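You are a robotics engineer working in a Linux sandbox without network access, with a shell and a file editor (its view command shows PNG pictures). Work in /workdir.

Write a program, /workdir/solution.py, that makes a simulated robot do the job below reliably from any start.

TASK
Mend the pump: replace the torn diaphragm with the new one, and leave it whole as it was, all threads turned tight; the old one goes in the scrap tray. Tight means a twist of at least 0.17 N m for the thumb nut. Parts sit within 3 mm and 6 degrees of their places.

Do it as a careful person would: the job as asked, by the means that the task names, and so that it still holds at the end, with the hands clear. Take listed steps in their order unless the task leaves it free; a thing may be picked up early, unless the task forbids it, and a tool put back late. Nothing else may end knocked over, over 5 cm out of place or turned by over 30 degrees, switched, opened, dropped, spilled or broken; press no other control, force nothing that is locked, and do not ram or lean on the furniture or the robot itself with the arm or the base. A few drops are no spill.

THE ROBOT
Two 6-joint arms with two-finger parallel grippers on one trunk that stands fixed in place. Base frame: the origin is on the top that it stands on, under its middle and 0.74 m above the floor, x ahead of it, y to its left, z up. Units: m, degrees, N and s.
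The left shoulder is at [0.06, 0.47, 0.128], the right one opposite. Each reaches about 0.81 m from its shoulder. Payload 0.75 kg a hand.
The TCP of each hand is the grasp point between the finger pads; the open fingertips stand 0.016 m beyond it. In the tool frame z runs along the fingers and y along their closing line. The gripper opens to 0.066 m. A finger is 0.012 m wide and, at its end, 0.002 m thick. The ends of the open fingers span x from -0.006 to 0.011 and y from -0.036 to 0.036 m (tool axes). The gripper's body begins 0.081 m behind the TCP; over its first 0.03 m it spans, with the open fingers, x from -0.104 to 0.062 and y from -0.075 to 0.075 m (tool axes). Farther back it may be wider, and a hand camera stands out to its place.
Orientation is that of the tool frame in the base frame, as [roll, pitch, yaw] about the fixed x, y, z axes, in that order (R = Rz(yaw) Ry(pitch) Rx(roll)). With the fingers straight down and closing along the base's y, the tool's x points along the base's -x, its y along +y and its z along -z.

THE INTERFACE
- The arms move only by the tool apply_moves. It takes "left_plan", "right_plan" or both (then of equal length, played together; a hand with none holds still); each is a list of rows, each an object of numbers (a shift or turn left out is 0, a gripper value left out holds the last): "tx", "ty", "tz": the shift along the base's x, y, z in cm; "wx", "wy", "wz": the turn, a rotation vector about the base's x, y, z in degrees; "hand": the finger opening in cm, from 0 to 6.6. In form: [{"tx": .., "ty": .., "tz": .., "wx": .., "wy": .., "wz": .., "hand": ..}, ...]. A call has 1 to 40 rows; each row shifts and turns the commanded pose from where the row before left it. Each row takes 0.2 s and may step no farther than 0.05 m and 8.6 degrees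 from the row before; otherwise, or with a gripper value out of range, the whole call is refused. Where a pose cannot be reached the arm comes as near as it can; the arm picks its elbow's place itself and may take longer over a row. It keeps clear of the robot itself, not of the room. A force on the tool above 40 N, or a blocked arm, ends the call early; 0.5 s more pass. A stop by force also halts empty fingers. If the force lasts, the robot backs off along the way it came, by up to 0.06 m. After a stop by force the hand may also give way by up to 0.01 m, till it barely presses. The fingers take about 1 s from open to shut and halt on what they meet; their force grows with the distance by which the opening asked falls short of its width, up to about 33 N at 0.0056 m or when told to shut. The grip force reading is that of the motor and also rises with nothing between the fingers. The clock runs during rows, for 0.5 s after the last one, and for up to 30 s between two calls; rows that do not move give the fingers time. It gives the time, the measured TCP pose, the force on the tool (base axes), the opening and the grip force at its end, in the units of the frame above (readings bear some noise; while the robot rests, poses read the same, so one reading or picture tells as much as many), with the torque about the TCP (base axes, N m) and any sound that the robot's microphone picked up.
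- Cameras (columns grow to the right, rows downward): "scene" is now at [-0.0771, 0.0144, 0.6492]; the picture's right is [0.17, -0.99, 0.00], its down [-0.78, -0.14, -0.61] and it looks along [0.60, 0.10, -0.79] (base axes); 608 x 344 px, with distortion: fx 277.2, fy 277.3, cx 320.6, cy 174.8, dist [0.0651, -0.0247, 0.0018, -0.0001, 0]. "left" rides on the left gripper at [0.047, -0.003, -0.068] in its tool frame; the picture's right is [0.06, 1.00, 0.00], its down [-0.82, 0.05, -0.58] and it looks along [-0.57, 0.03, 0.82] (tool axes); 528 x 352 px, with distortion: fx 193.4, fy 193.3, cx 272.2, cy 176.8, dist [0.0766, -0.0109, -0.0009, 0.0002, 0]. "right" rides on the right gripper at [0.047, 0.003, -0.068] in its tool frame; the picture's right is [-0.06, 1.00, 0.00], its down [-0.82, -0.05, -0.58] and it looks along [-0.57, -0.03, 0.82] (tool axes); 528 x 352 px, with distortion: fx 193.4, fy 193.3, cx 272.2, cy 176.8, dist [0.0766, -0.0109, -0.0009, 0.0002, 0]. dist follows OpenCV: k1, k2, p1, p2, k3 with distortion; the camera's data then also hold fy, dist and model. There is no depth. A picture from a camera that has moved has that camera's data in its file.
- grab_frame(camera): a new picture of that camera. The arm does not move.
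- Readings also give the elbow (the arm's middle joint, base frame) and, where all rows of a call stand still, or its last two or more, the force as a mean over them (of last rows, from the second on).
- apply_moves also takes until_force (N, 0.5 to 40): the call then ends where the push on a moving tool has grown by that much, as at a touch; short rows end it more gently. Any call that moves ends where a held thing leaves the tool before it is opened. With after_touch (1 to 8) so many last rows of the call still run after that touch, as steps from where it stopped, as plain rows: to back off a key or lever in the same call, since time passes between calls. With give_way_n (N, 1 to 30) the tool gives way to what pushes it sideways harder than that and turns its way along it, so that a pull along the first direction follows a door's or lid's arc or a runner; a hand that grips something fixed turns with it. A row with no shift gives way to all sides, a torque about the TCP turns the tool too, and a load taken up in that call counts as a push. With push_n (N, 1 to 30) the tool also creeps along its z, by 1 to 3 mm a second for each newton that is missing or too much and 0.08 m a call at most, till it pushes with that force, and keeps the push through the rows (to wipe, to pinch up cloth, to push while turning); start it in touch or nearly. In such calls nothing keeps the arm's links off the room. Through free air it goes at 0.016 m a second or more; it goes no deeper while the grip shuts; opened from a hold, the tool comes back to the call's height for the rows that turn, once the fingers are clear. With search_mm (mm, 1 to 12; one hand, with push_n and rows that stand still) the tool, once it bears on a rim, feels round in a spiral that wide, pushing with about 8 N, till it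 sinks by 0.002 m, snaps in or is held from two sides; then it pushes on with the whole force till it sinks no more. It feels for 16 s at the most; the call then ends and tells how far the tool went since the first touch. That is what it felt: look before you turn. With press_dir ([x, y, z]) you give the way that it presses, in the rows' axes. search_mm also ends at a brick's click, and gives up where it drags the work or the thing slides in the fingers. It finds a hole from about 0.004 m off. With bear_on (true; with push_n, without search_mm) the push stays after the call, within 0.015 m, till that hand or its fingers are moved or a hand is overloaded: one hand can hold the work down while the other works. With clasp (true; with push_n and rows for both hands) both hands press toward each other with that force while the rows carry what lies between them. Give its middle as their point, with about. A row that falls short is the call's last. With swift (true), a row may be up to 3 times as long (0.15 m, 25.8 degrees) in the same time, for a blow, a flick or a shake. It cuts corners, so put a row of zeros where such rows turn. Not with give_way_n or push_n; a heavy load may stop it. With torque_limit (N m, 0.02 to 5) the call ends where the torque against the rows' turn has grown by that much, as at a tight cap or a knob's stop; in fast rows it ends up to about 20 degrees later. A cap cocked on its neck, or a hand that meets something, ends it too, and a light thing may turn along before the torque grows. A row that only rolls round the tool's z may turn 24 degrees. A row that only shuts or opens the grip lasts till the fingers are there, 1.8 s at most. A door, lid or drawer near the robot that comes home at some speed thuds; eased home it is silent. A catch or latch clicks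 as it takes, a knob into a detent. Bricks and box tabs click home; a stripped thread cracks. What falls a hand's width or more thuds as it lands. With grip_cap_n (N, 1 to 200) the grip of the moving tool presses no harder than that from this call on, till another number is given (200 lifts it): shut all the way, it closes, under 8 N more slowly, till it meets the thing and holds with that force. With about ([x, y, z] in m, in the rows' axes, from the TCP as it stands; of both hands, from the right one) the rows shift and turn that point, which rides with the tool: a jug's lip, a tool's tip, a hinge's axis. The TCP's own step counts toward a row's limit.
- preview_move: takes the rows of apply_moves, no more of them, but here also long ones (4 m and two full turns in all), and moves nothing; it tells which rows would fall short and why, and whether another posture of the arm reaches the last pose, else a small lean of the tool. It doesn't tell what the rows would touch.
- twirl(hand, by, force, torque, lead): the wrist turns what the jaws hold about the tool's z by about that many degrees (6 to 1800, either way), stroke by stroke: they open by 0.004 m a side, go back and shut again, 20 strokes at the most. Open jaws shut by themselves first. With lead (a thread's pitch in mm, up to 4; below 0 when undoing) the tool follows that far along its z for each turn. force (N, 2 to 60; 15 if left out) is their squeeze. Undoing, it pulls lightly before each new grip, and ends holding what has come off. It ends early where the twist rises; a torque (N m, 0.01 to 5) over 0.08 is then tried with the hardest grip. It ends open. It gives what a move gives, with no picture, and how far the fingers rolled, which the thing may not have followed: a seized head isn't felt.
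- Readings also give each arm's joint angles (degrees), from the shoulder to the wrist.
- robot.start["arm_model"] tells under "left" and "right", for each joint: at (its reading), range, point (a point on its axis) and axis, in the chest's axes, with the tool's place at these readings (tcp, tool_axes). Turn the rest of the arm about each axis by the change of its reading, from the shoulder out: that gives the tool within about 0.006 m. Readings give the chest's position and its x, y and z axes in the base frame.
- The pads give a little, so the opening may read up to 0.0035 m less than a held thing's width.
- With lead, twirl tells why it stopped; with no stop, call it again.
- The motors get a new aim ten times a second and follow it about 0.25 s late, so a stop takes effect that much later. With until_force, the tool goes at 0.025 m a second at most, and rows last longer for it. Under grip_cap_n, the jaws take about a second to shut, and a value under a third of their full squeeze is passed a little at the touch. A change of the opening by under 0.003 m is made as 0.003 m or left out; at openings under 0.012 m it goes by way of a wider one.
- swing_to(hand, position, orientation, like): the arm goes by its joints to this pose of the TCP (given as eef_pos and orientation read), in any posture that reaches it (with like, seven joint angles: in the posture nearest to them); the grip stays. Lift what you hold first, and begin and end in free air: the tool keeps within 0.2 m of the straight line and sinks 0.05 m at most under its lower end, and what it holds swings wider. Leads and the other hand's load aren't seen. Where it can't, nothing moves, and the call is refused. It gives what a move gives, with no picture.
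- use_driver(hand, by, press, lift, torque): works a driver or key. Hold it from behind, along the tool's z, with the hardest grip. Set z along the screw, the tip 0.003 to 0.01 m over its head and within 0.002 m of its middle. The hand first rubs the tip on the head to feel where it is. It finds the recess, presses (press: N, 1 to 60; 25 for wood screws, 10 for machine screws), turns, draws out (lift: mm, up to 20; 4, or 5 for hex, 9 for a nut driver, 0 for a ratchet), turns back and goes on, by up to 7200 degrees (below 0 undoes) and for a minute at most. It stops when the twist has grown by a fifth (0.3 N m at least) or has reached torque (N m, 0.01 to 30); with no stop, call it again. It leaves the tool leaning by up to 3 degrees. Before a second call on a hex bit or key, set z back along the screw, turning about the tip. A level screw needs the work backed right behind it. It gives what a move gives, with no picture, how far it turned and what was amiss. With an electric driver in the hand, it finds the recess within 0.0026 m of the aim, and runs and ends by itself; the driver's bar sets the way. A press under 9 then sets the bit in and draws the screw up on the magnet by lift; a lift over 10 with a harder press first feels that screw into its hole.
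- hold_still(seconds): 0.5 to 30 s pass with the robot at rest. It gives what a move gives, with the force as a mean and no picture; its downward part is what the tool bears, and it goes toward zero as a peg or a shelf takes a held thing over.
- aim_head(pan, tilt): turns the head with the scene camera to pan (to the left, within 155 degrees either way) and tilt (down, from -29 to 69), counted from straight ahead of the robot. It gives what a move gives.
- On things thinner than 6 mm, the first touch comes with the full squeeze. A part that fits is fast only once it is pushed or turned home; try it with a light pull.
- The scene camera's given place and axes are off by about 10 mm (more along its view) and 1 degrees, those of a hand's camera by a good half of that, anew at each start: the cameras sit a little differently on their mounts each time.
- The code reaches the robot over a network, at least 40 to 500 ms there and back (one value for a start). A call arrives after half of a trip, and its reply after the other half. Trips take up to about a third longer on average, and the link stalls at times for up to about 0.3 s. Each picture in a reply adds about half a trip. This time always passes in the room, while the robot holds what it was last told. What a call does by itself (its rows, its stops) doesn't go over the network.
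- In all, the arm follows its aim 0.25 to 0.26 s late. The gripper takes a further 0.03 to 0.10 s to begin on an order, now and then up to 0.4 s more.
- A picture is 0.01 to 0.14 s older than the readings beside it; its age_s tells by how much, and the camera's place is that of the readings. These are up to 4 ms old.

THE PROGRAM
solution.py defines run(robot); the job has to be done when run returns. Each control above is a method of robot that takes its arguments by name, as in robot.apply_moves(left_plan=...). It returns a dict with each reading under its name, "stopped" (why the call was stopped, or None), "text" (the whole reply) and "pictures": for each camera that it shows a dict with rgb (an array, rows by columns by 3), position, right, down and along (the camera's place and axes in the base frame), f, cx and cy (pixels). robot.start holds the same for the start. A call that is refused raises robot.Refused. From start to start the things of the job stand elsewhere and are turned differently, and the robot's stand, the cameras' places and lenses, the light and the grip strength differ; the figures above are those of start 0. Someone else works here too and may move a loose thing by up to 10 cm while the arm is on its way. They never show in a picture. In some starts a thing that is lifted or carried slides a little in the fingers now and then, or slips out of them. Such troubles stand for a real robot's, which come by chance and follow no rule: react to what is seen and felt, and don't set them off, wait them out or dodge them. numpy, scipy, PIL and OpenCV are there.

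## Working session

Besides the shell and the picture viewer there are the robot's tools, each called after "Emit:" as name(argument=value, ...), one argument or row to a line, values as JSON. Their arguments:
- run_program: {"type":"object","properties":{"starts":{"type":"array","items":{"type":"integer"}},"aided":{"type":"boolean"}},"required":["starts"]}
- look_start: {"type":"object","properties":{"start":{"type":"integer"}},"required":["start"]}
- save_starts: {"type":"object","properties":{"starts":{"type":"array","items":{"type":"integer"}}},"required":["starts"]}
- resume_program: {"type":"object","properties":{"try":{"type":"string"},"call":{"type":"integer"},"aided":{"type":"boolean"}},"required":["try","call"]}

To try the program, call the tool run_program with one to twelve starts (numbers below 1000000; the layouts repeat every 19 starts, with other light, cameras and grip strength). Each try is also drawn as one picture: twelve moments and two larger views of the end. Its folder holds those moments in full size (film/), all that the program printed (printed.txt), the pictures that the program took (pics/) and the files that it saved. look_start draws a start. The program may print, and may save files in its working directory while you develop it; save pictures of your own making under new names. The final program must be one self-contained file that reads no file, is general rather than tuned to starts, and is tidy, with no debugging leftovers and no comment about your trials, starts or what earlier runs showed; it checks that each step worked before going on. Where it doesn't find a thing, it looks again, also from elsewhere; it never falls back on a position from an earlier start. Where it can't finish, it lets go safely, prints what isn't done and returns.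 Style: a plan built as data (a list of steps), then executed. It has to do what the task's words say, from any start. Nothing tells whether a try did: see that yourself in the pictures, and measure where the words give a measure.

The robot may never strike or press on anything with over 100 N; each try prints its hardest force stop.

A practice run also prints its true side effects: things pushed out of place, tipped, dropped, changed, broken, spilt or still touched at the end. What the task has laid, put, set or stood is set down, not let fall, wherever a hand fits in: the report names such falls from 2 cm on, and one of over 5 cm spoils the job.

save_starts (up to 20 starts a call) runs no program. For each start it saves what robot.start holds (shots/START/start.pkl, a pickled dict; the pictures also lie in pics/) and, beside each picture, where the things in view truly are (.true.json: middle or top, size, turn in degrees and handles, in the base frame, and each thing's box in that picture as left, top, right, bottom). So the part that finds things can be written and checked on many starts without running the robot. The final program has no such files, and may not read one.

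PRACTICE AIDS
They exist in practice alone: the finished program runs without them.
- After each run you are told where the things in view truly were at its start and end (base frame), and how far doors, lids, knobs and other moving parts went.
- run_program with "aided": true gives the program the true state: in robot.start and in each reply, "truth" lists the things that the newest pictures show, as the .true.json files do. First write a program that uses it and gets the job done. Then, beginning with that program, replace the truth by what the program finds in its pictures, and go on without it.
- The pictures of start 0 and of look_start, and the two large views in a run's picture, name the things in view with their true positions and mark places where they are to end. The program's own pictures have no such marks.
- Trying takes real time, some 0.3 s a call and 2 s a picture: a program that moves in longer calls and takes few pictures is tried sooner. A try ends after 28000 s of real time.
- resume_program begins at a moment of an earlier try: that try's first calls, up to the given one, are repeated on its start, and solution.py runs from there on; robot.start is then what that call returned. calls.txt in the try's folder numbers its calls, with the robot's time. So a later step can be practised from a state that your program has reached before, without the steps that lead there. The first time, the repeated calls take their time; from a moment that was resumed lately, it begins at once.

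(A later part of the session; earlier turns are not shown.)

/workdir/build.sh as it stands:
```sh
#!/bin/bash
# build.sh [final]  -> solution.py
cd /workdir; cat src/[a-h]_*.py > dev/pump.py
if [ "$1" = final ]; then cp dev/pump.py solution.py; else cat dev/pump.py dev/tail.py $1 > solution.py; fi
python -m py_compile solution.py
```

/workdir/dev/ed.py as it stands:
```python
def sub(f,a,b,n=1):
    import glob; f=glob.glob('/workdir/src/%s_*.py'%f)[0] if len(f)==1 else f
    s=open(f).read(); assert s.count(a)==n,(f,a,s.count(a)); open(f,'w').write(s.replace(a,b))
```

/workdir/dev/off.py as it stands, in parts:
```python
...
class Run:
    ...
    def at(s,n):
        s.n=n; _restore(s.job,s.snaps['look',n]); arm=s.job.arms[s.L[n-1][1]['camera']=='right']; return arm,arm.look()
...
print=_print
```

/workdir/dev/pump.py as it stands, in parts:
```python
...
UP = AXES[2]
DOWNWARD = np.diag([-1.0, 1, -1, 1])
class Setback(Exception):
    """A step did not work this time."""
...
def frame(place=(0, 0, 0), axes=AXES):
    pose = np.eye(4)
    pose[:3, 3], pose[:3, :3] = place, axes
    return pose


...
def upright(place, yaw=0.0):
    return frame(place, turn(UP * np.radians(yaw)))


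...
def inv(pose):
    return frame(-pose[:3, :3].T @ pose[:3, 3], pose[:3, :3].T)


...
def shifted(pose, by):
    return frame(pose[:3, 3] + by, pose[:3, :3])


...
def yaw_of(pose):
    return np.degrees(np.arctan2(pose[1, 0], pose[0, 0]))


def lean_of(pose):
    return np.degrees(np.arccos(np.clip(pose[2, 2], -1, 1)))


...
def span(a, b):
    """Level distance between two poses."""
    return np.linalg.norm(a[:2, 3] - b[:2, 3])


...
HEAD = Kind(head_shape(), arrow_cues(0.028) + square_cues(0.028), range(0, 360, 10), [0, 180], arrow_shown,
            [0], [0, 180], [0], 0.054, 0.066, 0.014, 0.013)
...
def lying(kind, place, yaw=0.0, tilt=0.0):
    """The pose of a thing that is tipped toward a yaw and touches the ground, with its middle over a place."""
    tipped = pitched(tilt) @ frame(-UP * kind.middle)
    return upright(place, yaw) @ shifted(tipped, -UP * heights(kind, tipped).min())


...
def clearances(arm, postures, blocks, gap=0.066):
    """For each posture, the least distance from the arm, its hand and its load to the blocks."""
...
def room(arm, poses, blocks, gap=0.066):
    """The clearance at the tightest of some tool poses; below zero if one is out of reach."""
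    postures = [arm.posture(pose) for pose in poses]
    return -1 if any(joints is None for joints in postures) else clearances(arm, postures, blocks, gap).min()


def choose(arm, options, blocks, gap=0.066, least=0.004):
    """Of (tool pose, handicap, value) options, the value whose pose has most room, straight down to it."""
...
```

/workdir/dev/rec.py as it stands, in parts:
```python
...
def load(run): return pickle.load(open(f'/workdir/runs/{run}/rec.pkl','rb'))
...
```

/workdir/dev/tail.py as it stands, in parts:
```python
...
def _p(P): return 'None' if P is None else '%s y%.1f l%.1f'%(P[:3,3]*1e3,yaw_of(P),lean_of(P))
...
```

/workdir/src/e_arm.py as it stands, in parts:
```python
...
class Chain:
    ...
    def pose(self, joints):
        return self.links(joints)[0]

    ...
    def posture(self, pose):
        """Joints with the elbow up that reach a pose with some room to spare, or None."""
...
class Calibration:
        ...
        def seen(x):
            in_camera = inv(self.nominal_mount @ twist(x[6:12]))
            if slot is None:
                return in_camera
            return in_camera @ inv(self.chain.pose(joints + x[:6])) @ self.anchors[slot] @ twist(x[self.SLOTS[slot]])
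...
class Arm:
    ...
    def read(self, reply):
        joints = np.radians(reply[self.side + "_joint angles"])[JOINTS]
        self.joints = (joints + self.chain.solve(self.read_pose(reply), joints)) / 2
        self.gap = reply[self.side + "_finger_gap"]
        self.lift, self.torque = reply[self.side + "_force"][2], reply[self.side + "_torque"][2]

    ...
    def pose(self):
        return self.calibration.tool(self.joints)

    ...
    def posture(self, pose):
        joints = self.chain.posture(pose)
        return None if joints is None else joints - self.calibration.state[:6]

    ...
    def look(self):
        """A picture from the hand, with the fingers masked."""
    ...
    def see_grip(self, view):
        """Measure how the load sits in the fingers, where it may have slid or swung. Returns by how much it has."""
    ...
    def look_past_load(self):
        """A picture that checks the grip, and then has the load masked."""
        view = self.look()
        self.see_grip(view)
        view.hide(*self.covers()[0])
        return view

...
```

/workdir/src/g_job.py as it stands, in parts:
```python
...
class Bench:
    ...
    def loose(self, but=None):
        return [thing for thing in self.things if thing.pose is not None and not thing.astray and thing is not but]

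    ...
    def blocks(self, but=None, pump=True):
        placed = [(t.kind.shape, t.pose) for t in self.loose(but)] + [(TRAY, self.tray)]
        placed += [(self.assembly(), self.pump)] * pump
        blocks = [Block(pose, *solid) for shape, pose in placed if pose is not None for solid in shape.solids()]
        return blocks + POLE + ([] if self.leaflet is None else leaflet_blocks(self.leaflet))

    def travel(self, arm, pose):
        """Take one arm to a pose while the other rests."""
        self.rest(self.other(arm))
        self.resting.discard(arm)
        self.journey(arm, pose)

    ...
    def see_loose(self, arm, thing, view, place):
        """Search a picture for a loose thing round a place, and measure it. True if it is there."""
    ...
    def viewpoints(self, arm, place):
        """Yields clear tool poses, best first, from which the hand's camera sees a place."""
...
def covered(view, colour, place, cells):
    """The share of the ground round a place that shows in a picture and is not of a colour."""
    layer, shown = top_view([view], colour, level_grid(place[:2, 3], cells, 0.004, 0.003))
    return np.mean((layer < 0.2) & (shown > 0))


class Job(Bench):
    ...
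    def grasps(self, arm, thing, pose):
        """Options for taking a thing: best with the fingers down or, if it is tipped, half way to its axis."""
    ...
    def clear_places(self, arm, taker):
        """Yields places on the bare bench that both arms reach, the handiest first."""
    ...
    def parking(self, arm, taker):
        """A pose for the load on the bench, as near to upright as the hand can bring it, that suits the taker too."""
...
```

View /workdir/runs/040_start128/film.png

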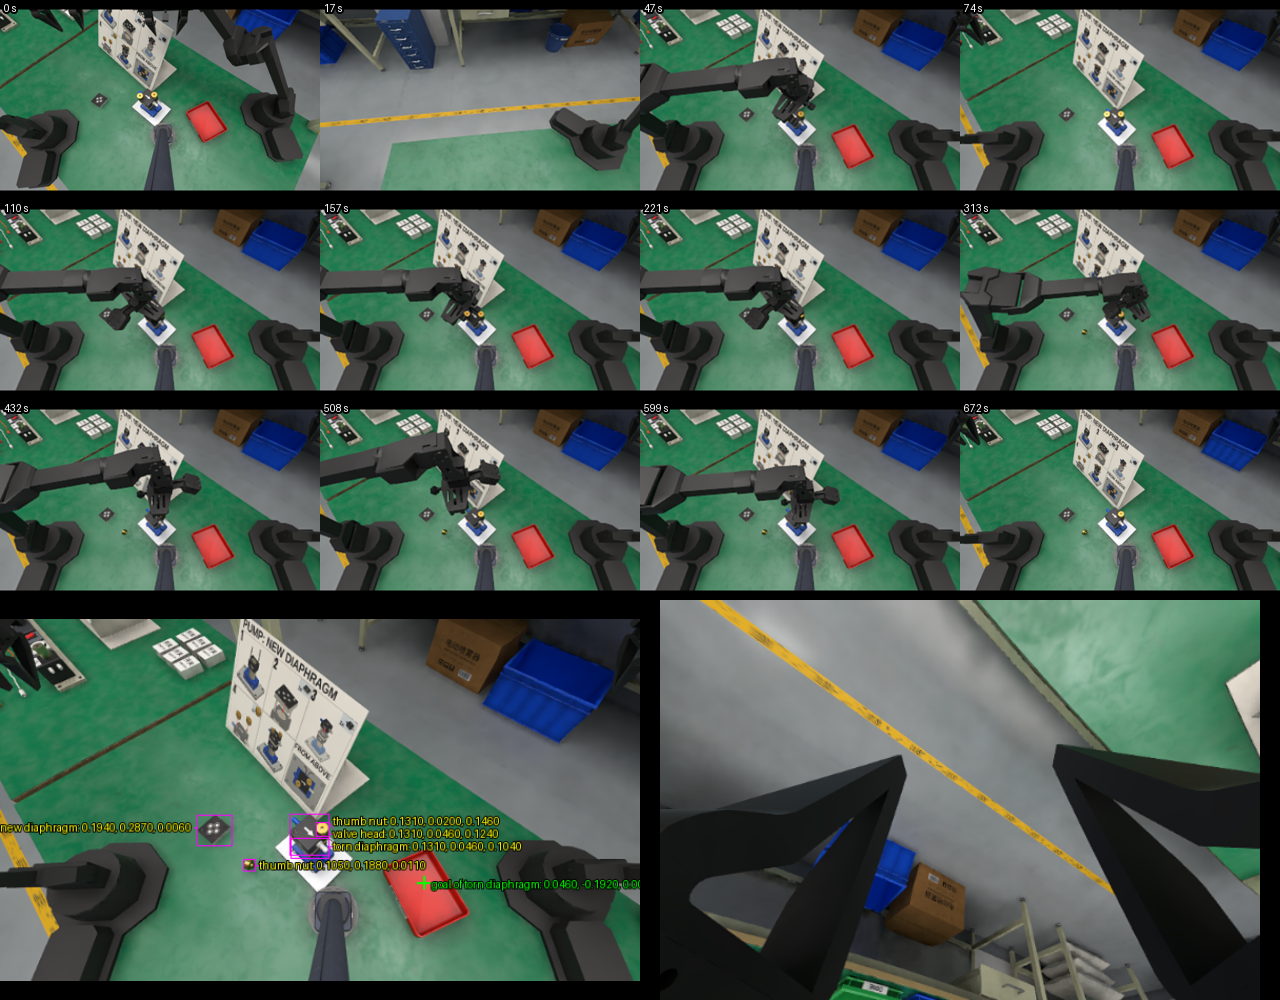

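```bash
cd /workdir/dev; cat off.py; cat > t31.py <<'E'
from off import *
from off import _p
import time
r=Run('040_start118'); n=max(k for k in r.looks if k<=255)
arm,view=r.at(n); job=r.job; print(n,arm.load and arm.load.name)
print('leaflet',_p(job.leaflet),'tray',_p(job.tray),[(t.name,_p(t.pose)) for t in job.loose()])
t=time.time(); pose=job.parking(arm,arm); print('parking',_p(pose),'%.1f s'%(time.time()-t))
tool=shifted(pose,UP*.045)@inv(arm.grip); q=arm.posture(tool); B=job.blocks()
print(_p(tool),np.degrees(q),np.degrees(arm.joints))
for b in B: print('   ',(b.pose[:3,3]*1e3).round(),clearances(arm,[arm.joints,q],[b],arm.gap)*1e3)
for place in islice(job.clear_places(arm,arm),25):
    a=[room(arm,[shifted(lying(HEAD,place,y)@inv(arm.grip),UP*h) for h in (0,.02,.045)],B) for y in range(0,360,30)]
    print(place*1e3,(np.array(a)*1e3).round().astype(int))
E
timeout 500 python t31.py
```

```text
# offline access to a run's pictures with the present code
import os,pickle,numpy as np,cv2; os.environ['REPLAY']='1'
exec(compile(open('/workdir/dev/pump.py').read()+open('/workdir/dev/tail.py').read(),'sol','exec'))
class Run:
    def __init__(s,run):
        d=f'/workdir/runs/{run}/'; s.start,s.L=pickle.load(open(d+'rec.pkl','rb')); s.snaps,s.free=pickle.load(open(d+'snaps.pkl','rb')); s.Refused=KeyError
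        s.job=Job(s); s.job.free=s.free; s.looks=sorted(n for k,n in s.snaps if k=='look')
    def grab_frame(s,camera): return s.L[s.n-1][2]
    def at(s,n):
        s.n=n; _restore(s.job,s.snaps['look',n]); arm=s.job.arms[s.L[n-1][1]['camera']=='right']; return arm,arm.look()
    def truth(s,name): return [t for t in s.L[s.n-1][2].get('truth') or [] if name in t['name']]
def draw(view,shape,pose,covers=(),z=4,img=None,col=(255,0,255)):
    img=cv2.resize(view.picture['rgb'][...,::-1],None,fx=z,fy=z,interpolation=cv2.INTER_CUBIC) if img is None else img
    for p in visible_edges(view,shape,pose,covers)[1]: cv2.circle(img,tuple(np.rint((p+.5)*z-.5).astype(int).tolist()),1,col,-1)
    return img
def crop(img,c,r,z=4):
    x,y=np.rint(np.array(c)*z).astype(int); return cv2.getRectSubPix(img,(2*r*z,2*r*z),(float(x),float(y)))
def grid(ims,cols,name):
    ims=ims+[ims[0]*0]*(-len(ims)%cols); cv2.imwrite('/workdir/pics/'+name,np.vstack([np.hstack(ims[i:i+cols]) for i in range(0,len(ims),cols)]))
def flush():
    _print('\n'.join(_OUT)); _OUT.clear()
print=_print
255 head
leaflet [ 380. -454.    0.] y133.5 l0.0 tray [120. 110.   0.] y174.0 l0.0 [('first nut', '[ 101.6 -228.7   -0.3] y30.0 l0.0'), ('second nut', '[ 340.3 -180.3   -0.1] y-120.0 l0.0'), ('new diaphragm', '[430.7 -58.6   0.1] y51.6 l0.0')]
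parking [ 270. -590.    0.] y-90.0 l0.0 3.3 s
[ 270.  -591.5   71.3] y89.8 l179.7 [-29.8 -12.6 135.5  -2.3  58.3  58.5] [ 69.9   1.6  94.7  -2.   84.4 -67.3]
    [ 102. -229.   -0.] [177.1 224.2]
    [ 102. -229.   -0.] [189.5 233.6]
    [ 340. -180.   -0.] [189.7 354.8]
    [ 340. -180.   -0.] [201.6 361.8]
    [431. -59.   0.] [237.6 472.1]
    [431. -59.   0.] [238.5 472.2]
    [120. 110.   0.] [190.9 501.6]
    [120. 110.   0.] [235.  501.8]
    [120. 110.   0.] [283.4 611.3]
    [120. 110.   0.] [190.9 497. ]
    [ 187. -128.   -0.] [156.1 275.3]
    [ 187. -128.   -0.] [132.1 299.8]
    [ 187. -128.   -0.] [ 70.1 299.1]
    [ 187. -128.   -0.] [ 58.1 294.3]
    [ 187. -128.   -0.] [ 59.4 294.4]
    [ 187. -128.   -0.] [ 83.9 317.3]
    [ 187. -128.   -0.] [ 19.6 336.8]
    [ 187. -128.   -0.] [ 20.  318.3]
    [0. 0. 0.] [164.6 388.7]
    [-95.   0. 345.] [132.8 402.8]
    [ 400. -435.  132.] [70.6 13. ]
    [ 380. -454.    0.] [126.9  26.1]
[ 450. -260.    0.] [    3     3     3     4     4     4     4 -1000     4     3     3     3]
[ 470. -240.    0.] [  -10   -10   -10   -10    -9    -9    -9 -1000   -10   -10   -10   -10]
[ 470. -260.    0.] [   -5    -5    -4    -4    -4    -4    -4 -1000    -4    -4    -5    -5]
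[ 460. -280.    0.] [    4     4     5     5     5     5     5 -1000     5     5     4     4]
[ 210. -250.    0.] [  -41   -43   -46   -25   -28   -28   -40   -43 -1000   -49   -50   -40]
[ 480. -280.    0.] [   -4    -3    -3    -3    -3    -2    -2 -1000    -3    -3    -3    -4]
[ 490. -300.    0.] [   -3    -2    -2    -2    -2    -1    -1 -1000    -2    -2    -2    -3]
[ 470. -220.    0.] [  -16   -16   -16   -15   -15   -15   -15 -1000   -15   -16   -16   -16]
[ 230. -240.    0.] [  -48   -44   -38   -26   -33   -27   -47   -44 -1000   -50   -50   -25]
[ 450. -240.    0.] [   -3    -2    -2    -2    -2    -1    -1 -1000    -2    -2    -2    -3]
[ 430. -270.    0.] [    6    -5    -4     8     4     4     6 -1000    -7     8     5     4]
[ 470. -300.    0.] [    5     4     4     6     6     7     7 -1000     1     6     6     5]
[ 490. -260.    0.] [  -13   -13   -12   -12   -12   -12   -12 -1000   -12   -12   -13   -13]
[ 510. -320.    0.] [-6 -6 -5 -5 -5 -5 -5 -5 -5 -5 -6 -6]
[ 500. -280.    0.] [  -12   -11   -11   -11   -11   -10   -10 -1000   -11   -11   -11   -12]
[ 250. -230.    0.] [  -43   -45   -32   -32   -35   -29   -45   -45 -1000   -50   -44   -29]
[ 200. -230.    0.] [  -20   -24   -24   -10    -7    -7   -19   -25 -1000   -41   -47   -31]
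[ 450. -220.    0.] [   -8    -8    -8    -8    -7    -7    -7 -1000    -8    -8    -8    -8]
[ 490. -240.    0.] [  -18   -18   -18   -18   -17   -17   -17 -1000   -18   -18   -18   -18]
[ 510. -300.    0.] [  -11   -10   -10   -10   -10    -9    -9 -1000   -10   -10   -10   -11]
[ 430. -250.    0.] [    8     8     8     9     9     9     9 -1000     5     8     8     8]
[ 470. -200.    0.] [  -22   -22   -22   -21   -21   -21   -21 -1000   -21   -22   -22   -22]
[ 200. -270.    0.] [  -45   -50   -50   -38   -36   -36   -42   -49 -1000   -50   -50   -50]
[ 490. -320.    0.] [    2     2     3     3     3     3     3 -1000     1     3     2     2]
[ 230. -260.    0.] [  -50   -50   -50   -40   -47   -39   -50   -48 -1000   -50   -50   -38]
```

View /workdir/runs/040_start118/film.png

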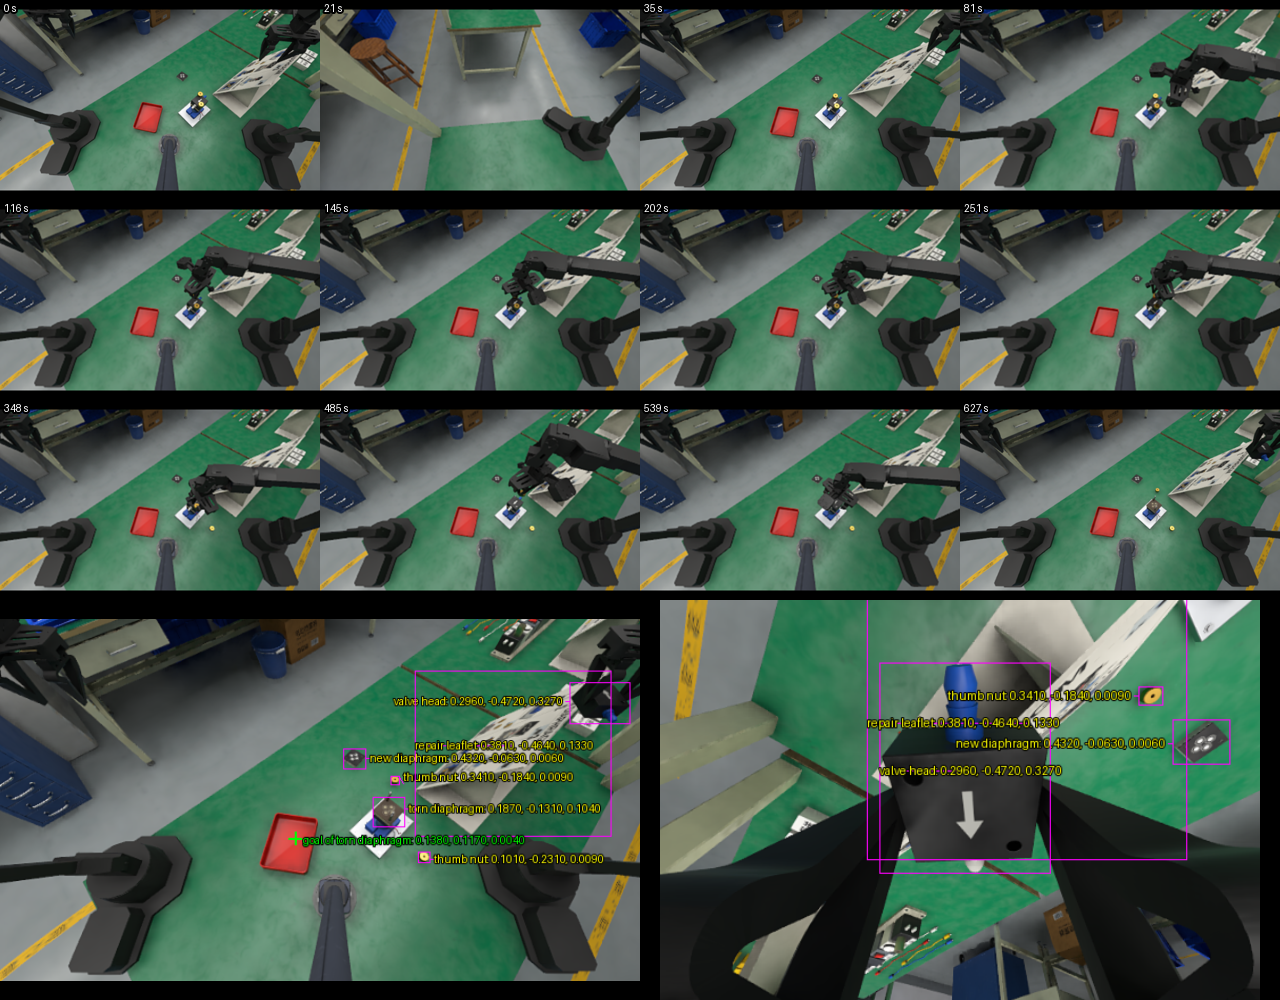

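```bash
cd /workdir/dev; cat > t31.py <<'E'
from off import *
from off import _p
import time
r=Run('040_start118'); n=255
arm,view=r.at(n); job=r.job; B=job.blocks(); left=job.other(arm)
places,bare=job.free[:,:2],job.free[:,2]
for other in (job.tray,job.pump,*(t.pose for t in job.loose())): bare=np.minimum(bare,np.linalg.norm(places-other[:2,3],axis=1)-0.045)
ys=np.arange(0.12,-0.37,-0.03)
print('     '+''.join('%9.0f'%(y*1e3) for y in ys))
for x in np.arange(0.54,-0.13,-0.03):
    row=''
    for y in ys:
        i=np.linalg.norm(places-(x,y),axis=1).argmin()
        if bare[i]<0.03: row+='        .'; continue
        a=max(room(arm,[shifted(lying(HEAD,(x,y,0),k)@inv(arm.grip),UP*h) for h in (0,.045)],B) for k in range(0,360,60))
        row+='%5.0f/%-3s'%(bare[i]*1e3,'x' if a<-.5 else '%.0f'%(a*1e3))
    print('%5.0f'%(x*1e3),row)
for k,p in enumerate(job.clear_places(arm,arm)):
    if p[1]<-.5: print(k,p); break
E
timeout 500 python t31.py
```

```text
           120       90       60       30        0      -30      -60      -90     -120     -150     -180     -210     -240     -270     -300     -330     -360
  540    42/x     64/x     84/x     96/x     79/x     68/x     64/x     69/x     80/x     98/-74  118/-72  142/-57  163/-45  148/-35  126/-26  106/-18   84/-11
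  510    64/x     84/x     98/x     74/x     54/x     39/x     34/x     40/x     55/-74   76/-65  100/-50  126/-37  135/-27  130/-17  106/-9    84/-2    64/2  
  480    84/x    106/x     83/x     56/x     32/x          .        .        .   34/-60   59/-45   86/-32   98/-22  107/-13  112/-5    88/3     64/1     42/-17
  450   106/x    105/x     75/x     46/x          .        .        .        .        .   48/-29   65/-19   69/-10   80/-1    92/7     70/-0    50/-17        .
  420   126/x    104/x     74/x     44/x          .        .        .        .        .   40/-18   35/-8    40/1     55/10    70/-1    50/-17        .        .
  390   138/x    109/x     80/x     52/x          .        .        .        .        .        .        .        .   33/-3    50/-18        .        .        .
  360   138/x    120/x     93/x     68/x     47/-17   31/-22        .   32/-15        .        .        .        .        .        .        .        .        .
  330   108/x    110/x    111/x     89/-6    71/-12   60/-14   56/-11   46/-4         .        .        .        .        .        .        .        .        .
  300    80/x     80/x     86/x    100/-1    98/-5    89/-6    78/-1    54/6          .        .        .        .        .        .        .        .        .
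  270    50/x     50/x     58/12    78/5     98/2     78/3     56/8     36/-3         .        .        .   31/-17   36/-36        .        .        .        .
  240         .        .   36/7     64/11    78/10    56/6     36/-4         .        .        .        .   32/-15   56/-37   36/-49        .        .        .
  210         .        .        .   60/-0    58/11    36/-1         .        .        .        .        .        .   60/-21   50/-43        .        .        .
  180         .        .        .   55/-1    50/3          .        .        .        .        .        .   36/-3    34/-3    44/-22   36/-33        .        .
  150         .        .        .   40/0     54/4          .        .        .        .        .        .        .        .        .   41/-13   42/x     40/x  
  120         .        .        .   35/0     65/6     50/6          .        .        .        .        .        .        .        .        .   42/x          .
   90         .        .        .   40/-3    42/-19   54/-3    50/2     40/-3    42/-3    35/-3         .        .        .        .        .        .        .
   60         .        .   33/-14        .        .        .   54/-13   70/-1    71/6     44/12         .        .        .        .   38/x     32/x          .
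   30    40/x     44/-11        .        .        .        .   42/-36   72/-11   85/19    61/36    42/36         .        .   38/32    56/x          .        .
   -0    70/x     40/-10        .        .        .        .   40/-33   70/-10  100/18    84/47    68/60    58/53    57/53    65/60    64/71    36/x          .
  -30    74/x     44/-32        .        .        .        .   50/-36   76/-8   106/19   108/47    95/73    88/80    87/78    93/88    78/94    56/x     36/x  
  -60    84/x     54/-56        .        .        .   42/-41   64/-33   88/-7   116/22   135/52   124/78   118/89   117/91   120/93    98/95    76/95    50/x  
  -90    94/x     70/-69   54/-68   50/-63   54/-53   66/-36   84/-14  106/6    130/32   154/59   153/87   140/91   120/92   100/94    86/94    78/94    50/90 
 -120   112/x     94/x     80/-46   72/-39   70/-28   76/-18   92/4    112/23   136/47   160/72   140/91   120/93    98/94    78/94    58/94    50/93    36/91 
26 [ 0.3 -0.6  0. ]
```

```bash
cd /workdir; grep -l "no clear way" runs/0[2-4]*/printed.txt; cat runs/0[34]*/printed.txt | sed 's/^\[[0-9]*\] //; s/^[^:]*: //; s/first nut\|second nut/nut/; s/torn diaphragm\|new diaphragm/diaphragm/' | grep -v "^calls\|^{" | sort | uniq -c | sort -rn | head -30
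```

```text
runs/030_start23/printed.txt
runs/030_start3/printed.txt
runs/040_start118/printed.txt
     49 The pump is mended.
     27 the right arm has no clear way
     18 the nut slipped out of the fingers
     18 the left arm has no clear way
     13 the nut is not tight yet
      9 there is no clear place for the diaphragm
      7 the diaphragm slipped out of the fingers
      6 the diaphragm does not lie as it did
      3 the head does not lie as it did
      3 the head does not go down to its seat
      3 fitted ('valve head', [([0.131, 0.046, 0.124], -135.0, 0)]) ('diaphragm', [([0.131, 0.046, 0.104], -135.0, 0)])
      2 the nut does not show where it was laid
      2 the nut does not lie as it did
      2 the head slipped out of the fingers
      2 put the diaphragm in the scrap tray; fit the new diaphragm; put the head back; put the nut on and run it down; put the second nut on and run it down; tighten the first nut; tighten the second nut; take the hands clear
      2 lifted ('valve head', [([0.131, 0.046, 0.178], -135.0, 0)]) ('diaphragm', [([0.131, 0.046, 0.158], -135.0, 0)])
      2 lifted ('valve head', [([0.131, 0.046, 0.16], -135.0, 0)]) ('diaphragm', [([0.131, 0.046, 0.137], -135.0, 6)])
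      2 lifted ('valve head', [([0.131, 0.046, 0.161], -135.0, 0)]) ('diaphragm', [([0.131, 0.046, 0.138], -135.0, 7)])
      2 lifted ('valve head', [([0.131, 0.046, 0.158], -135.0, 0)]) ('diaphragm', [([0.131, 0.046, 0.138], -135.0, 0)])
      2 lifted ('valve head', [([0.131, 0.046, 0.156], -135.0, 0)]) ('diaphragm', [([0.132, 0.046, 0.104], -135.0, 0)])
      2 lifted ('valve head', [([0.131, 0.046, 0.155], -135.0, 0)]) ('diaphragm', [([0.132, 0.046, 0.104], -135.0, 0)])
      2 lifted ('valve head', [([0.131, 0.045, 0.158], -135.0, 0)]) ('diaphragm', [([0.132, 0.046, 0.104], -135.0, 0)])
      1 waited ('valve head', [([0.131, 0.046, 0.185], -135.0, 0)]) ('diaphragm', [([0.131, 0.046, 0.104], -135.0, 0)])
      1 there is no clear place for the head
      1 the tray has been moved
      1 the right arm was stopped: stopped in row 8 (right hand): the force on the tool passed its limit at 64 N (the readings are from after the stop); the commanded pose is now the measured one
      1 the left arm was stopped: stopped in row 3 (left hand): the force on the tool passed its limit at 41 N (the readings are from after the stop); the commanded pose is now the measured one
      1 the head does not sit well in the fingers
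      1 the fingers missed the diaphragm
      1 the diaphragm is not where it was
```

```bash
cd /workdir; python - <<'E'
import sys; sys.path.insert(0,'dev')
from ed import sub
sub('a','''    """A step did not work this time."""
''','''    """A step did not work this time."""


class NoWay(Setback):
    """An arm cannot get to a pose without touching something."""
''')
sub('g','''            raise Setback(f"the {arm.side} arm has no clear way")''','''            raise NoWay(f"the {arm.side} arm has no clear way")''')
sub('g','''        return rests and all(span(pose, t.pose) > 0.4 * (thing.kind.width + t.kind.width) for t in self.loose(thing))
''','''        others = [(t, t.pose) for t in self.loose(thing)]
        others += [(nut, self.pump @ frame(nut.seat)) for nut in self.nuts if nut.seat is not None]
        return rests and all(span(pose, place) > 0.4 * (thing.kind.width + t.kind.width) for t, place in others)
''')
sub('g','''                tried.append(yaw_of(pose))
                self.travel(arm, pose)
                if self.see_loose(arm, thing, arm.look(), place):
                    return True
''','''                tried.append(yaw_of(pose))
                if self.gets_to(arm, pose) and self.see_loose(arm, thing, arm.look(), place):
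                    return True
''')
sub('g','''            if room(arm, [pose], self.blocks()) > 0.012:
                self.travel(arm, pose)
                yield arm.look()
''','''            if room(arm, [pose], self.blocks()) > 0.012 and self.gets_to(arm, pose):
                yield arm.look()
''')
sub('g','''    def journey(self, arm, pose):''','''    def gets_to(self, arm, pose):
        """Travel to a pose if there is a way."""
        try:
            self.travel(arm, pose)
        except NoWay:
            return False
        return True

    def journey(self, arm, pose):''')
sub('g','''        self.travel(arm, shifted(pose, UP * 0.045) @ inv(arm.grip))
        if covered(arm.look_past_load(), "green", pose, 8) > 0.08:
            self.free[:, 2] = np.minimum(self.free[:, 2], np.linalg.norm(self.free[:, :2] - pose[:2, 3], axis=1) - 0.03)
            raise Setback("something lies at the chosen place")
''','''        arrived = self.gets_to(arm, shifted(pose, UP * 0.045) @ inv(arm.grip))
        if not arrived or covered(arm.look_past_load(), "green", pose, 8) > 0.08:
            self.free[:, 2] = np.minimum(self.free[:, 2], np.linalg.norm(self.free[:, :2] - pose[:2, 3], axis=1) - 0.03)
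            raise Setback("something lies at the chosen place" if arrived else "there is no way to the chosen place")
''')
sub('g','product((0.012, 0.003), self.clear','product((0.02, 0.012, 0.003), self.clear')
E
./build.sh; cd dev; cat > t32.py <<'E'
# replay every lay_down's parking choice with the present code
from off import *
from off import _p
import glob,sys,re,time
for d in sorted(sum((glob.glob('/workdir/runs/'+g) for g in sys.argv[1:]),[])):
    r=Run(os.path.basename(d)); T=open(d+'/trace.txt').read(); seen=set()
    for m in re.finditer(r'(\d+) > lay_down (\w+) (\w+)\n *\d+ +route \w+ (.*)',T):
        n=max(k for k in r.looks if k<=int(m.group(1)))
        if n in seen: continue
        seen.add(n); arm,view=r.at(n); job=r.job
        if not arm.load: continue
        arm.see_grip(view); taker=job.arms[m.group(3)=='right']; t=time.time()
        try: P=job.parking(arm,taker); s=(P[:2,3]*1e3).round(); s='%s room %.0f'%(s,1e3*room(arm,[P@inv(arm.grip)],job.blocks()))
        except Setback as e: s=e
        print(os.path.basename(d),n,arm.load.name,m.group(2),m.group(3),s,'%.0f s'%(time.time()-t),'was',m.group(4).split('array')[-1])
E
timeout 570 python t32.py '040_start11?' 039_start118 031_start23 031_start3 040_start130 040_start124
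```

```text
031_start23 118 first nut right right [ 100. -230.] room 42 0 s was ([ 106., -234.,   64.])]
031_start23 208 second nut right right [ -30. -190.] room 51 4 s was ([ -24., -192.,   62.])]
031_start23 242 head right right [-100. -290.] room 67 16 s was ([137., -14.,  71.])]
031_start23 282 torn diaphragm right left [240.  20.] room 23 2 s was ([285.,  -4.,  64.])]
031_start23 370 new diaphragm right right [-100. -290.] room 67 23 s was ([264., -36.,  64.])]
031_start3 118 first nut left left [210. 240.] room 37 0 s was ([205., 243.,  63.])]
031_start3 237 second nut left left [330. 300.] room 33 0 s was ([325., 301.,  61.])]
031_start3 272 head left left [300. 440.] room 85 0 s was ([295., 439.,  71.])]
031_start3 314 torn diaphragm left right [200. -70.] room 18 8 s was ([195., -67.,  62.])]
039_start118 129 first nut right right [ 100. -230.] room 32 0 s was ([ 105., -234.,   62.])]
039_start118 221 second nut right right [ -30. -190.] room 50 6 s was ([ -24., -191.,   63.])]
039_start118 259 head right right [-100. -290.] room 69 20 s was ([ 361., -208.,   71.])]
039_start118 306 torn diaphragm right right [  50. -140.] room 25 12 s was ([128., -13.,  62.])]
040_start112 115 first nut right right [ 440. -210.] room 44 0 s was ([ 448., -220.,   66.])]
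040_start112 221 second nut right right [ 150. -180.] room 49 0 s was ([ 162., -183.,   67.])]
040_start112 253 head right right [ 430. -350.] room 74 0 s was ([ 435., -361.,   68.])]
040_start112 390 new diaphragm right right [ 350. -470.] room 55 1 s was ([ 273., -163.,   72.])]
040_start118 122 first nut right right [ 100. -230.] room 42 1 s was ([ 105., -233.,   66.])]
040_start118 216 second nut right right [ -30. -190.] room 49 6 s was ([ 343., -185.,   65.])]
040_start118 255 head right right [ -30. -190.] room 49 4 s was []
040_start124 107 first nut left left [200. 270.] room 37 0 s was ([200., 269.,  68.])]
040_start124 185 second nut left left [350. 120.] room 47 0 s was ([350., 119.,  68.])]
040_start124 220 head left left [300. 420.] room 62 0 s was ([303., 418.,  71.])]
040_start124 297 new diaphragm right left [260.   0.] room 39 0 s was ([268.,  -4.,  60.])]
040_start130 126 first nut right right [ 110. -220.] room 34 0 s was ([  98., -219.,   70.])]
040_start130 212 second nut right right [ 240. -310.] room 85 0 s was ([ 230., -302.,   68.])]
040_start130 253 head right right [ 420. -170.] room 52 0 s was ([ 411., -161.,   73.])]
040_start130 297 torn diaphragm right left [300.   0.] room 49 0 s was ([287.,   5.,  67.])]
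```

```bash
cd /workdir; grep -H "lie as it did\|has been moved\|not where it was\|between the fingers" runs/0[1-4]*/printed.txt | sed 's/runs\///; s/\/printed.txt//' | head -40; cat dev/t20.py
```

```text
028_start0:put the torn diaphragm in the scrap tray: the tray has been moved
028_start0:put the torn diaphragm in the scrap tray: the tray has been moved
028_start0:put the torn diaphragm in the scrap tray: the tray has been moved
028_start0:put the first nut on: the first nut is not between the fingers
028_start0:put the first nut on: the first nut has been moved
028_start0:put the first nut on: the first nut is not between the fingers
028_start0:put the first nut on: the first nut is not between the fingers
028_start0:put the first nut on: the first nut is not between the fingers
028_start0:put the first nut on: the first nut is not between the fingers
030_start17:[331] fit the new diaphragm: the new diaphragm does not lie as it did
030_start23:[348] put the torn diaphragm in the scrap tray: the torn diaphragm does not lie as it did
031_start5:[389] put the head back: the head does not lie as it did
031_start7:[318] put the torn diaphragm in the scrap tray: the torn diaphragm does not lie as it did
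031_start8:[429] put the head back: the head does not lie as it did
032_start102:[319] put the torn diaphragm in the scrap tray: the torn diaphragm does not lie as it did
038_start104:[41] back: the torn diaphragm is not where it was
039_start121:[316] put the torn diaphragm in the scrap tray: the torn diaphragm does not lie as it did
039_start123:[322] put the torn diaphragm in the scrap tray: the tray has been moved
040_start124:[593] put the second nut on and run it down: the second nut does not lie as it did
040_start126:[301] fit the new diaphragm: the new diaphragm does not lie as it did
040_start132:[410] put the first nut on and run it down: the first nut does not lie as it did
040_start133:[368] put the head back: the head does not lie as it did
import sys
from off import *
r=Run(sys.argv[1]); last=None
for i,(n,k,rep) in enumerate(r.L):
    if isinstance(rep,dict) and n=='grab_frame':
        for t in rep.get('truth') or []:
            if t['name']==sys.argv[2]:
                s=(t['centre'],t['yaw'],t['tilt'])
                if s!=last: print(i+1,s)
                last=s
```

```bash
cd /workdir/dev; cat > t33.py <<'E'
# jumps of things that are not near a hand
from off import *
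import glob,sys,re
for d in sorted(sum((glob.glob('/workdir/runs/'+g) for g in sys.argv[1:]),[])):
    P=open(d+'/printed.txt').read()
    for m in re.finditer(r'\[(\d+)\] [^:]*: the (.*?) (does not lie as it did|has been moved|is not where it was)',P):
        n=int(m.group(1)); r=Run(os.path.basename(d)); key={'head':'valve head','tray':'mend scrap'}.get(m.group(2),'thumb nut' if 'nut' in m.group(2) else m.group(2))
        seq=[]
        for i,(nm,k,rep) in enumerate(r.L[:n+25]):
            if nm=='grab_frame':
                for t in rep.get('truth') or []:
                    c=t.get('centre') or t['top']
                    if t['name']==key and c[2]<0.03 and tuple(np.round(c[:2],2)) not in [tuple(np.round(s[1][:2],2)) for s in seq]: seq.append((i+1,c,t['yaw']))
        print(os.path.basename(d),n,key,seq[-3:])
E
timeout 500 python t33.py '03[0129]*' '040*'
```

```text
030_start17 331 new diaphragm [(4, [0.159, -0.031, 0.006], -47.0), (331, [0.084, -0.04, 0.006], -47.0)]
030_start23 348 torn diaphragm [(339, [0.283, -0.003, 0.006], 149.0), (348, [0.237, 0.021, 0.006], 146.0)]
031_start5 389 valve head [(227, [0.3, 0.455, 0.014], 0.0), (389, [0.378, 0.427, 0.014], 0.0)]
031_start7 318 torn diaphragm [(312, [0.249, 0.002, 0.006], 60.0), (318, [0.194, -0.039, 0.006], 60.0)]
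031_start8 429 valve head [(297, [0.246, 0.32, 0.014], -29.0), (429, [0.301, 0.287, 0.014], -30.0)]
032_start102 319 torn diaphragm [(313, [0.26, 0.002, 0.006], 61.0), (319, [0.203, -0.078, 0.006], 62.0)]
039_start121 316 torn diaphragm [(310, [0.25, 0.002, 0.006], 60.0), (316, [0.289, -0.065, 0.006], 63.0)]
039_start123 322 mend scrap [(2, [0.303, 0.307, 0.004], 30.0)]
040_start124 593 thumb nut [(120, [0.201, 0.268, 0.009], 9.0), (197, [0.35, 0.119, 0.009], -54.0), (593, [0.304, 0.151, 0.009], -56.0)]
040_start126 301 new diaphragm [(4, [0.1, -0.087, 0.006], 55.0), (301, [0.095, -0.139, 0.006], 52.0)]
040_start132 410 thumb nut [(120, [0.234, 0.213, 0.009], -46.0), (201, [0.273, 0.343, 0.009], -19.0), (410, [0.28, 0.138, 0.009], -45.0)]
040_start133 368 valve head [(269, [0.274, 0.358, 0.014], 150.0), (368, [0.228, 0.297, 0.014], 150.0)]
```

```bash
cd /workdir/dev; cat > t34.py <<'E'
from off import *
r=Run('040_start124'); arm,view=r.at(r.looks[8]); job=r.job; print(arm.side,np.degrees(arm.chain.limits).round())
sh=arm.chain.shoulder*(1,1,0)
for thing in (job.nuts[0],job.head,job.torn):
  for reach in (0.12,0.14,0.16,0.18,0.2,0.22,0.55,0.58,0.61,0.64,0.67):
    ok=[]; place=sh+reach*np.array([np.cos(.1),np.sin(.1),0])
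    for yaw in range(0,180,30):
        t=choose(arm,job.grasps(arm,thing,upright(place,yaw)),job.blocks(but=thing),thing.kind.opening,0.002)
        ok.append('  x' if t is None else '%3.0f'%lean_of(t@DOWNWARD))
    print(thing.name,reach,*ok,'views',len(list(islice(job.viewpoints(arm,frame(place)),5))))
E
timeout 500 python t34.py
```

```text
left [[-175.  175.]
 [-104.   70.]
 [   2.  178.]
 [-175.  175.]
 [-105.  126.]
 [-175.  175.]]
first nut 0.12  22  22  22  22  22  22 views 5
first nut 0.14  22  22  22  22  22  22 views 5
first nut 0.16  22  22  22  22  22  22 views 5
first nut 0.18   0   0   0   0   0   0 views 5
first nut 0.2   0   0   0   0   0   0 views 5
first nut 0.22   0   0   0   0   0   0 views 5
first nut 0.55   0   0   0   0   0   0 views 5
first nut 0.58   0   0   0   0   0   0 views 5
first nut 0.61  22  22  22  22  22  22 views 5
first nut 0.64  22  22  22  22  22  22 views 2
first nut 0.67  32  32  32  32  32  32 views 0
head 0.12  22  22  32   x  32  22 views 5
head 0.14  22  22  22  32  22  22 views 5
head 0.16  22  22  22  22  22  22 views 5
head 0.18   0   0   0   0   0   0 views 5
head 0.2   0   0   0   0   0   0 views 5
head 0.22   0   0   0   0   0   0 views 5
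head 0.55   0   0   0   0   0   0 views 5
head 0.58  22   0   0  22   0   0 views 5
head 0.61  22  22  22   x  22  22 views 5
head 0.64  22  22  32   x   x  22 views 2
head 0.67  32  32   x   x   x  32 views 0
torn diaphragm 0.12  22  22  22  22  22  22 views 5
torn diaphragm 0.14  22  22  22  22  22  22 views 5
torn diaphragm 0.16  22  22  22  22  22  22 views 5
torn diaphragm 0.18   0   0   0   0   0   0 views 5
torn diaphragm 0.2   0   0   0   0   0   0 views 5
torn diaphragm 0.22   0   0   0   0   0   0 views 5
torn diaphragm 0.55   0   0   0   0   0   0 views 5
torn diaphragm 0.58   0   0   0   0   0   0 views 5
torn diaphragm 0.61  22  22  22  22  22  22 views 5
torn diaphragm 0.64  22  22  22  22  22  22 views 2
torn diaphragm 0.67  32  32  32  32  32  32 views 0
```

```bash
cd /workdir; python - <<'E'
import sys; sys.path.insert(0,'dev')
from ed import sub
sub('g','''        cost += 3 * np.maximum(farther - 0.47, 0) + np.maximum(0.1 - places[:, 0], 0)
''','''        cost += 3 * np.maximum(farther - 0.47, 0) + 2 * np.maximum(0.29 - reach[arm], 0)
        cost += np.maximum(0.1 - places[:, 0], 0)
''')
E
./build.sh; cat > dev/sum.sh <<'E'
#!/bin/bash
# sum.sh BATCH: per try, the twist reached, the stops, and the hardest reading
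cd /workdir/dev; python - "$@" <<'P'
from off import *
import glob,sys,re
for d in sorted(glob.glob('/workdir/runs/%s_*'%sys.argv[1])):
    s,L=pickle.load(open(d+'/rec.pkl','rb')); T=open(d+'/trace.txt').read()
    F=max(np.linalg.norm(r[a+'_force']) for n,k,r in L if isinstance(r,dict) and 'left_force' in r for a in ('left','right'))
    tw=[max(map(abs,map(float,re.findall(r'Mz (\S+)',p))),default=0) for p in T.split('STEP ') if p.startswith('tighten')]
    rd=[(p.count('> shut_on'),p.count('False')) for p in T.split('STEP ') if 'run it down' in p[:45]]
    ref=[r[:60] for n,k,r in L if isinstance(r,str)]
    print(os.path.basename(d),'F %.0f'%F,'twist',tw,'run-down',rd,ref)
P
E
chmod +x dev/sum.sh; dev/sum.sh 040
```

```text
040_start112 F 16 twist [0.36, 0.35] run-down [(9, 1), (9, 1)] []
040_start118 F 15 twist [] run-down [] []
040_start124 F 17 twist [0.32, 0.32] run-down [(9, 1), (9, 1)] []
040_start125 F 18 twist [0.32, 0.32] run-down [(9, 1), (9, 1)] []
040_start126 F 17 twist [0.37, 0.38] run-down [(9, 1), (9, 1)] []
040_start127 F 17 twist [0.35, 0.3] run-down [(9, 1), (9, 1)] []
040_start128 F 12 twist [] run-down [] []
040_start129 F 17 twist [0.31, 0.33] run-down [(9, 1), (9, 1)] []
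040_start130 F 20 twist [0.33, 0.33] run-down [(9, 1), (9, 1)] []
040_start131 F 17 twist [0.33, 0.32] run-down [(9, 1), (9, 1)] []
040_start132 F 15 twist [0.32, 0.31] run-down [(9, 1), (9, 1)] []
040_start133 F 19 twist [0.33, 0.31] run-down [(9, 1), (9, 1)] []
```

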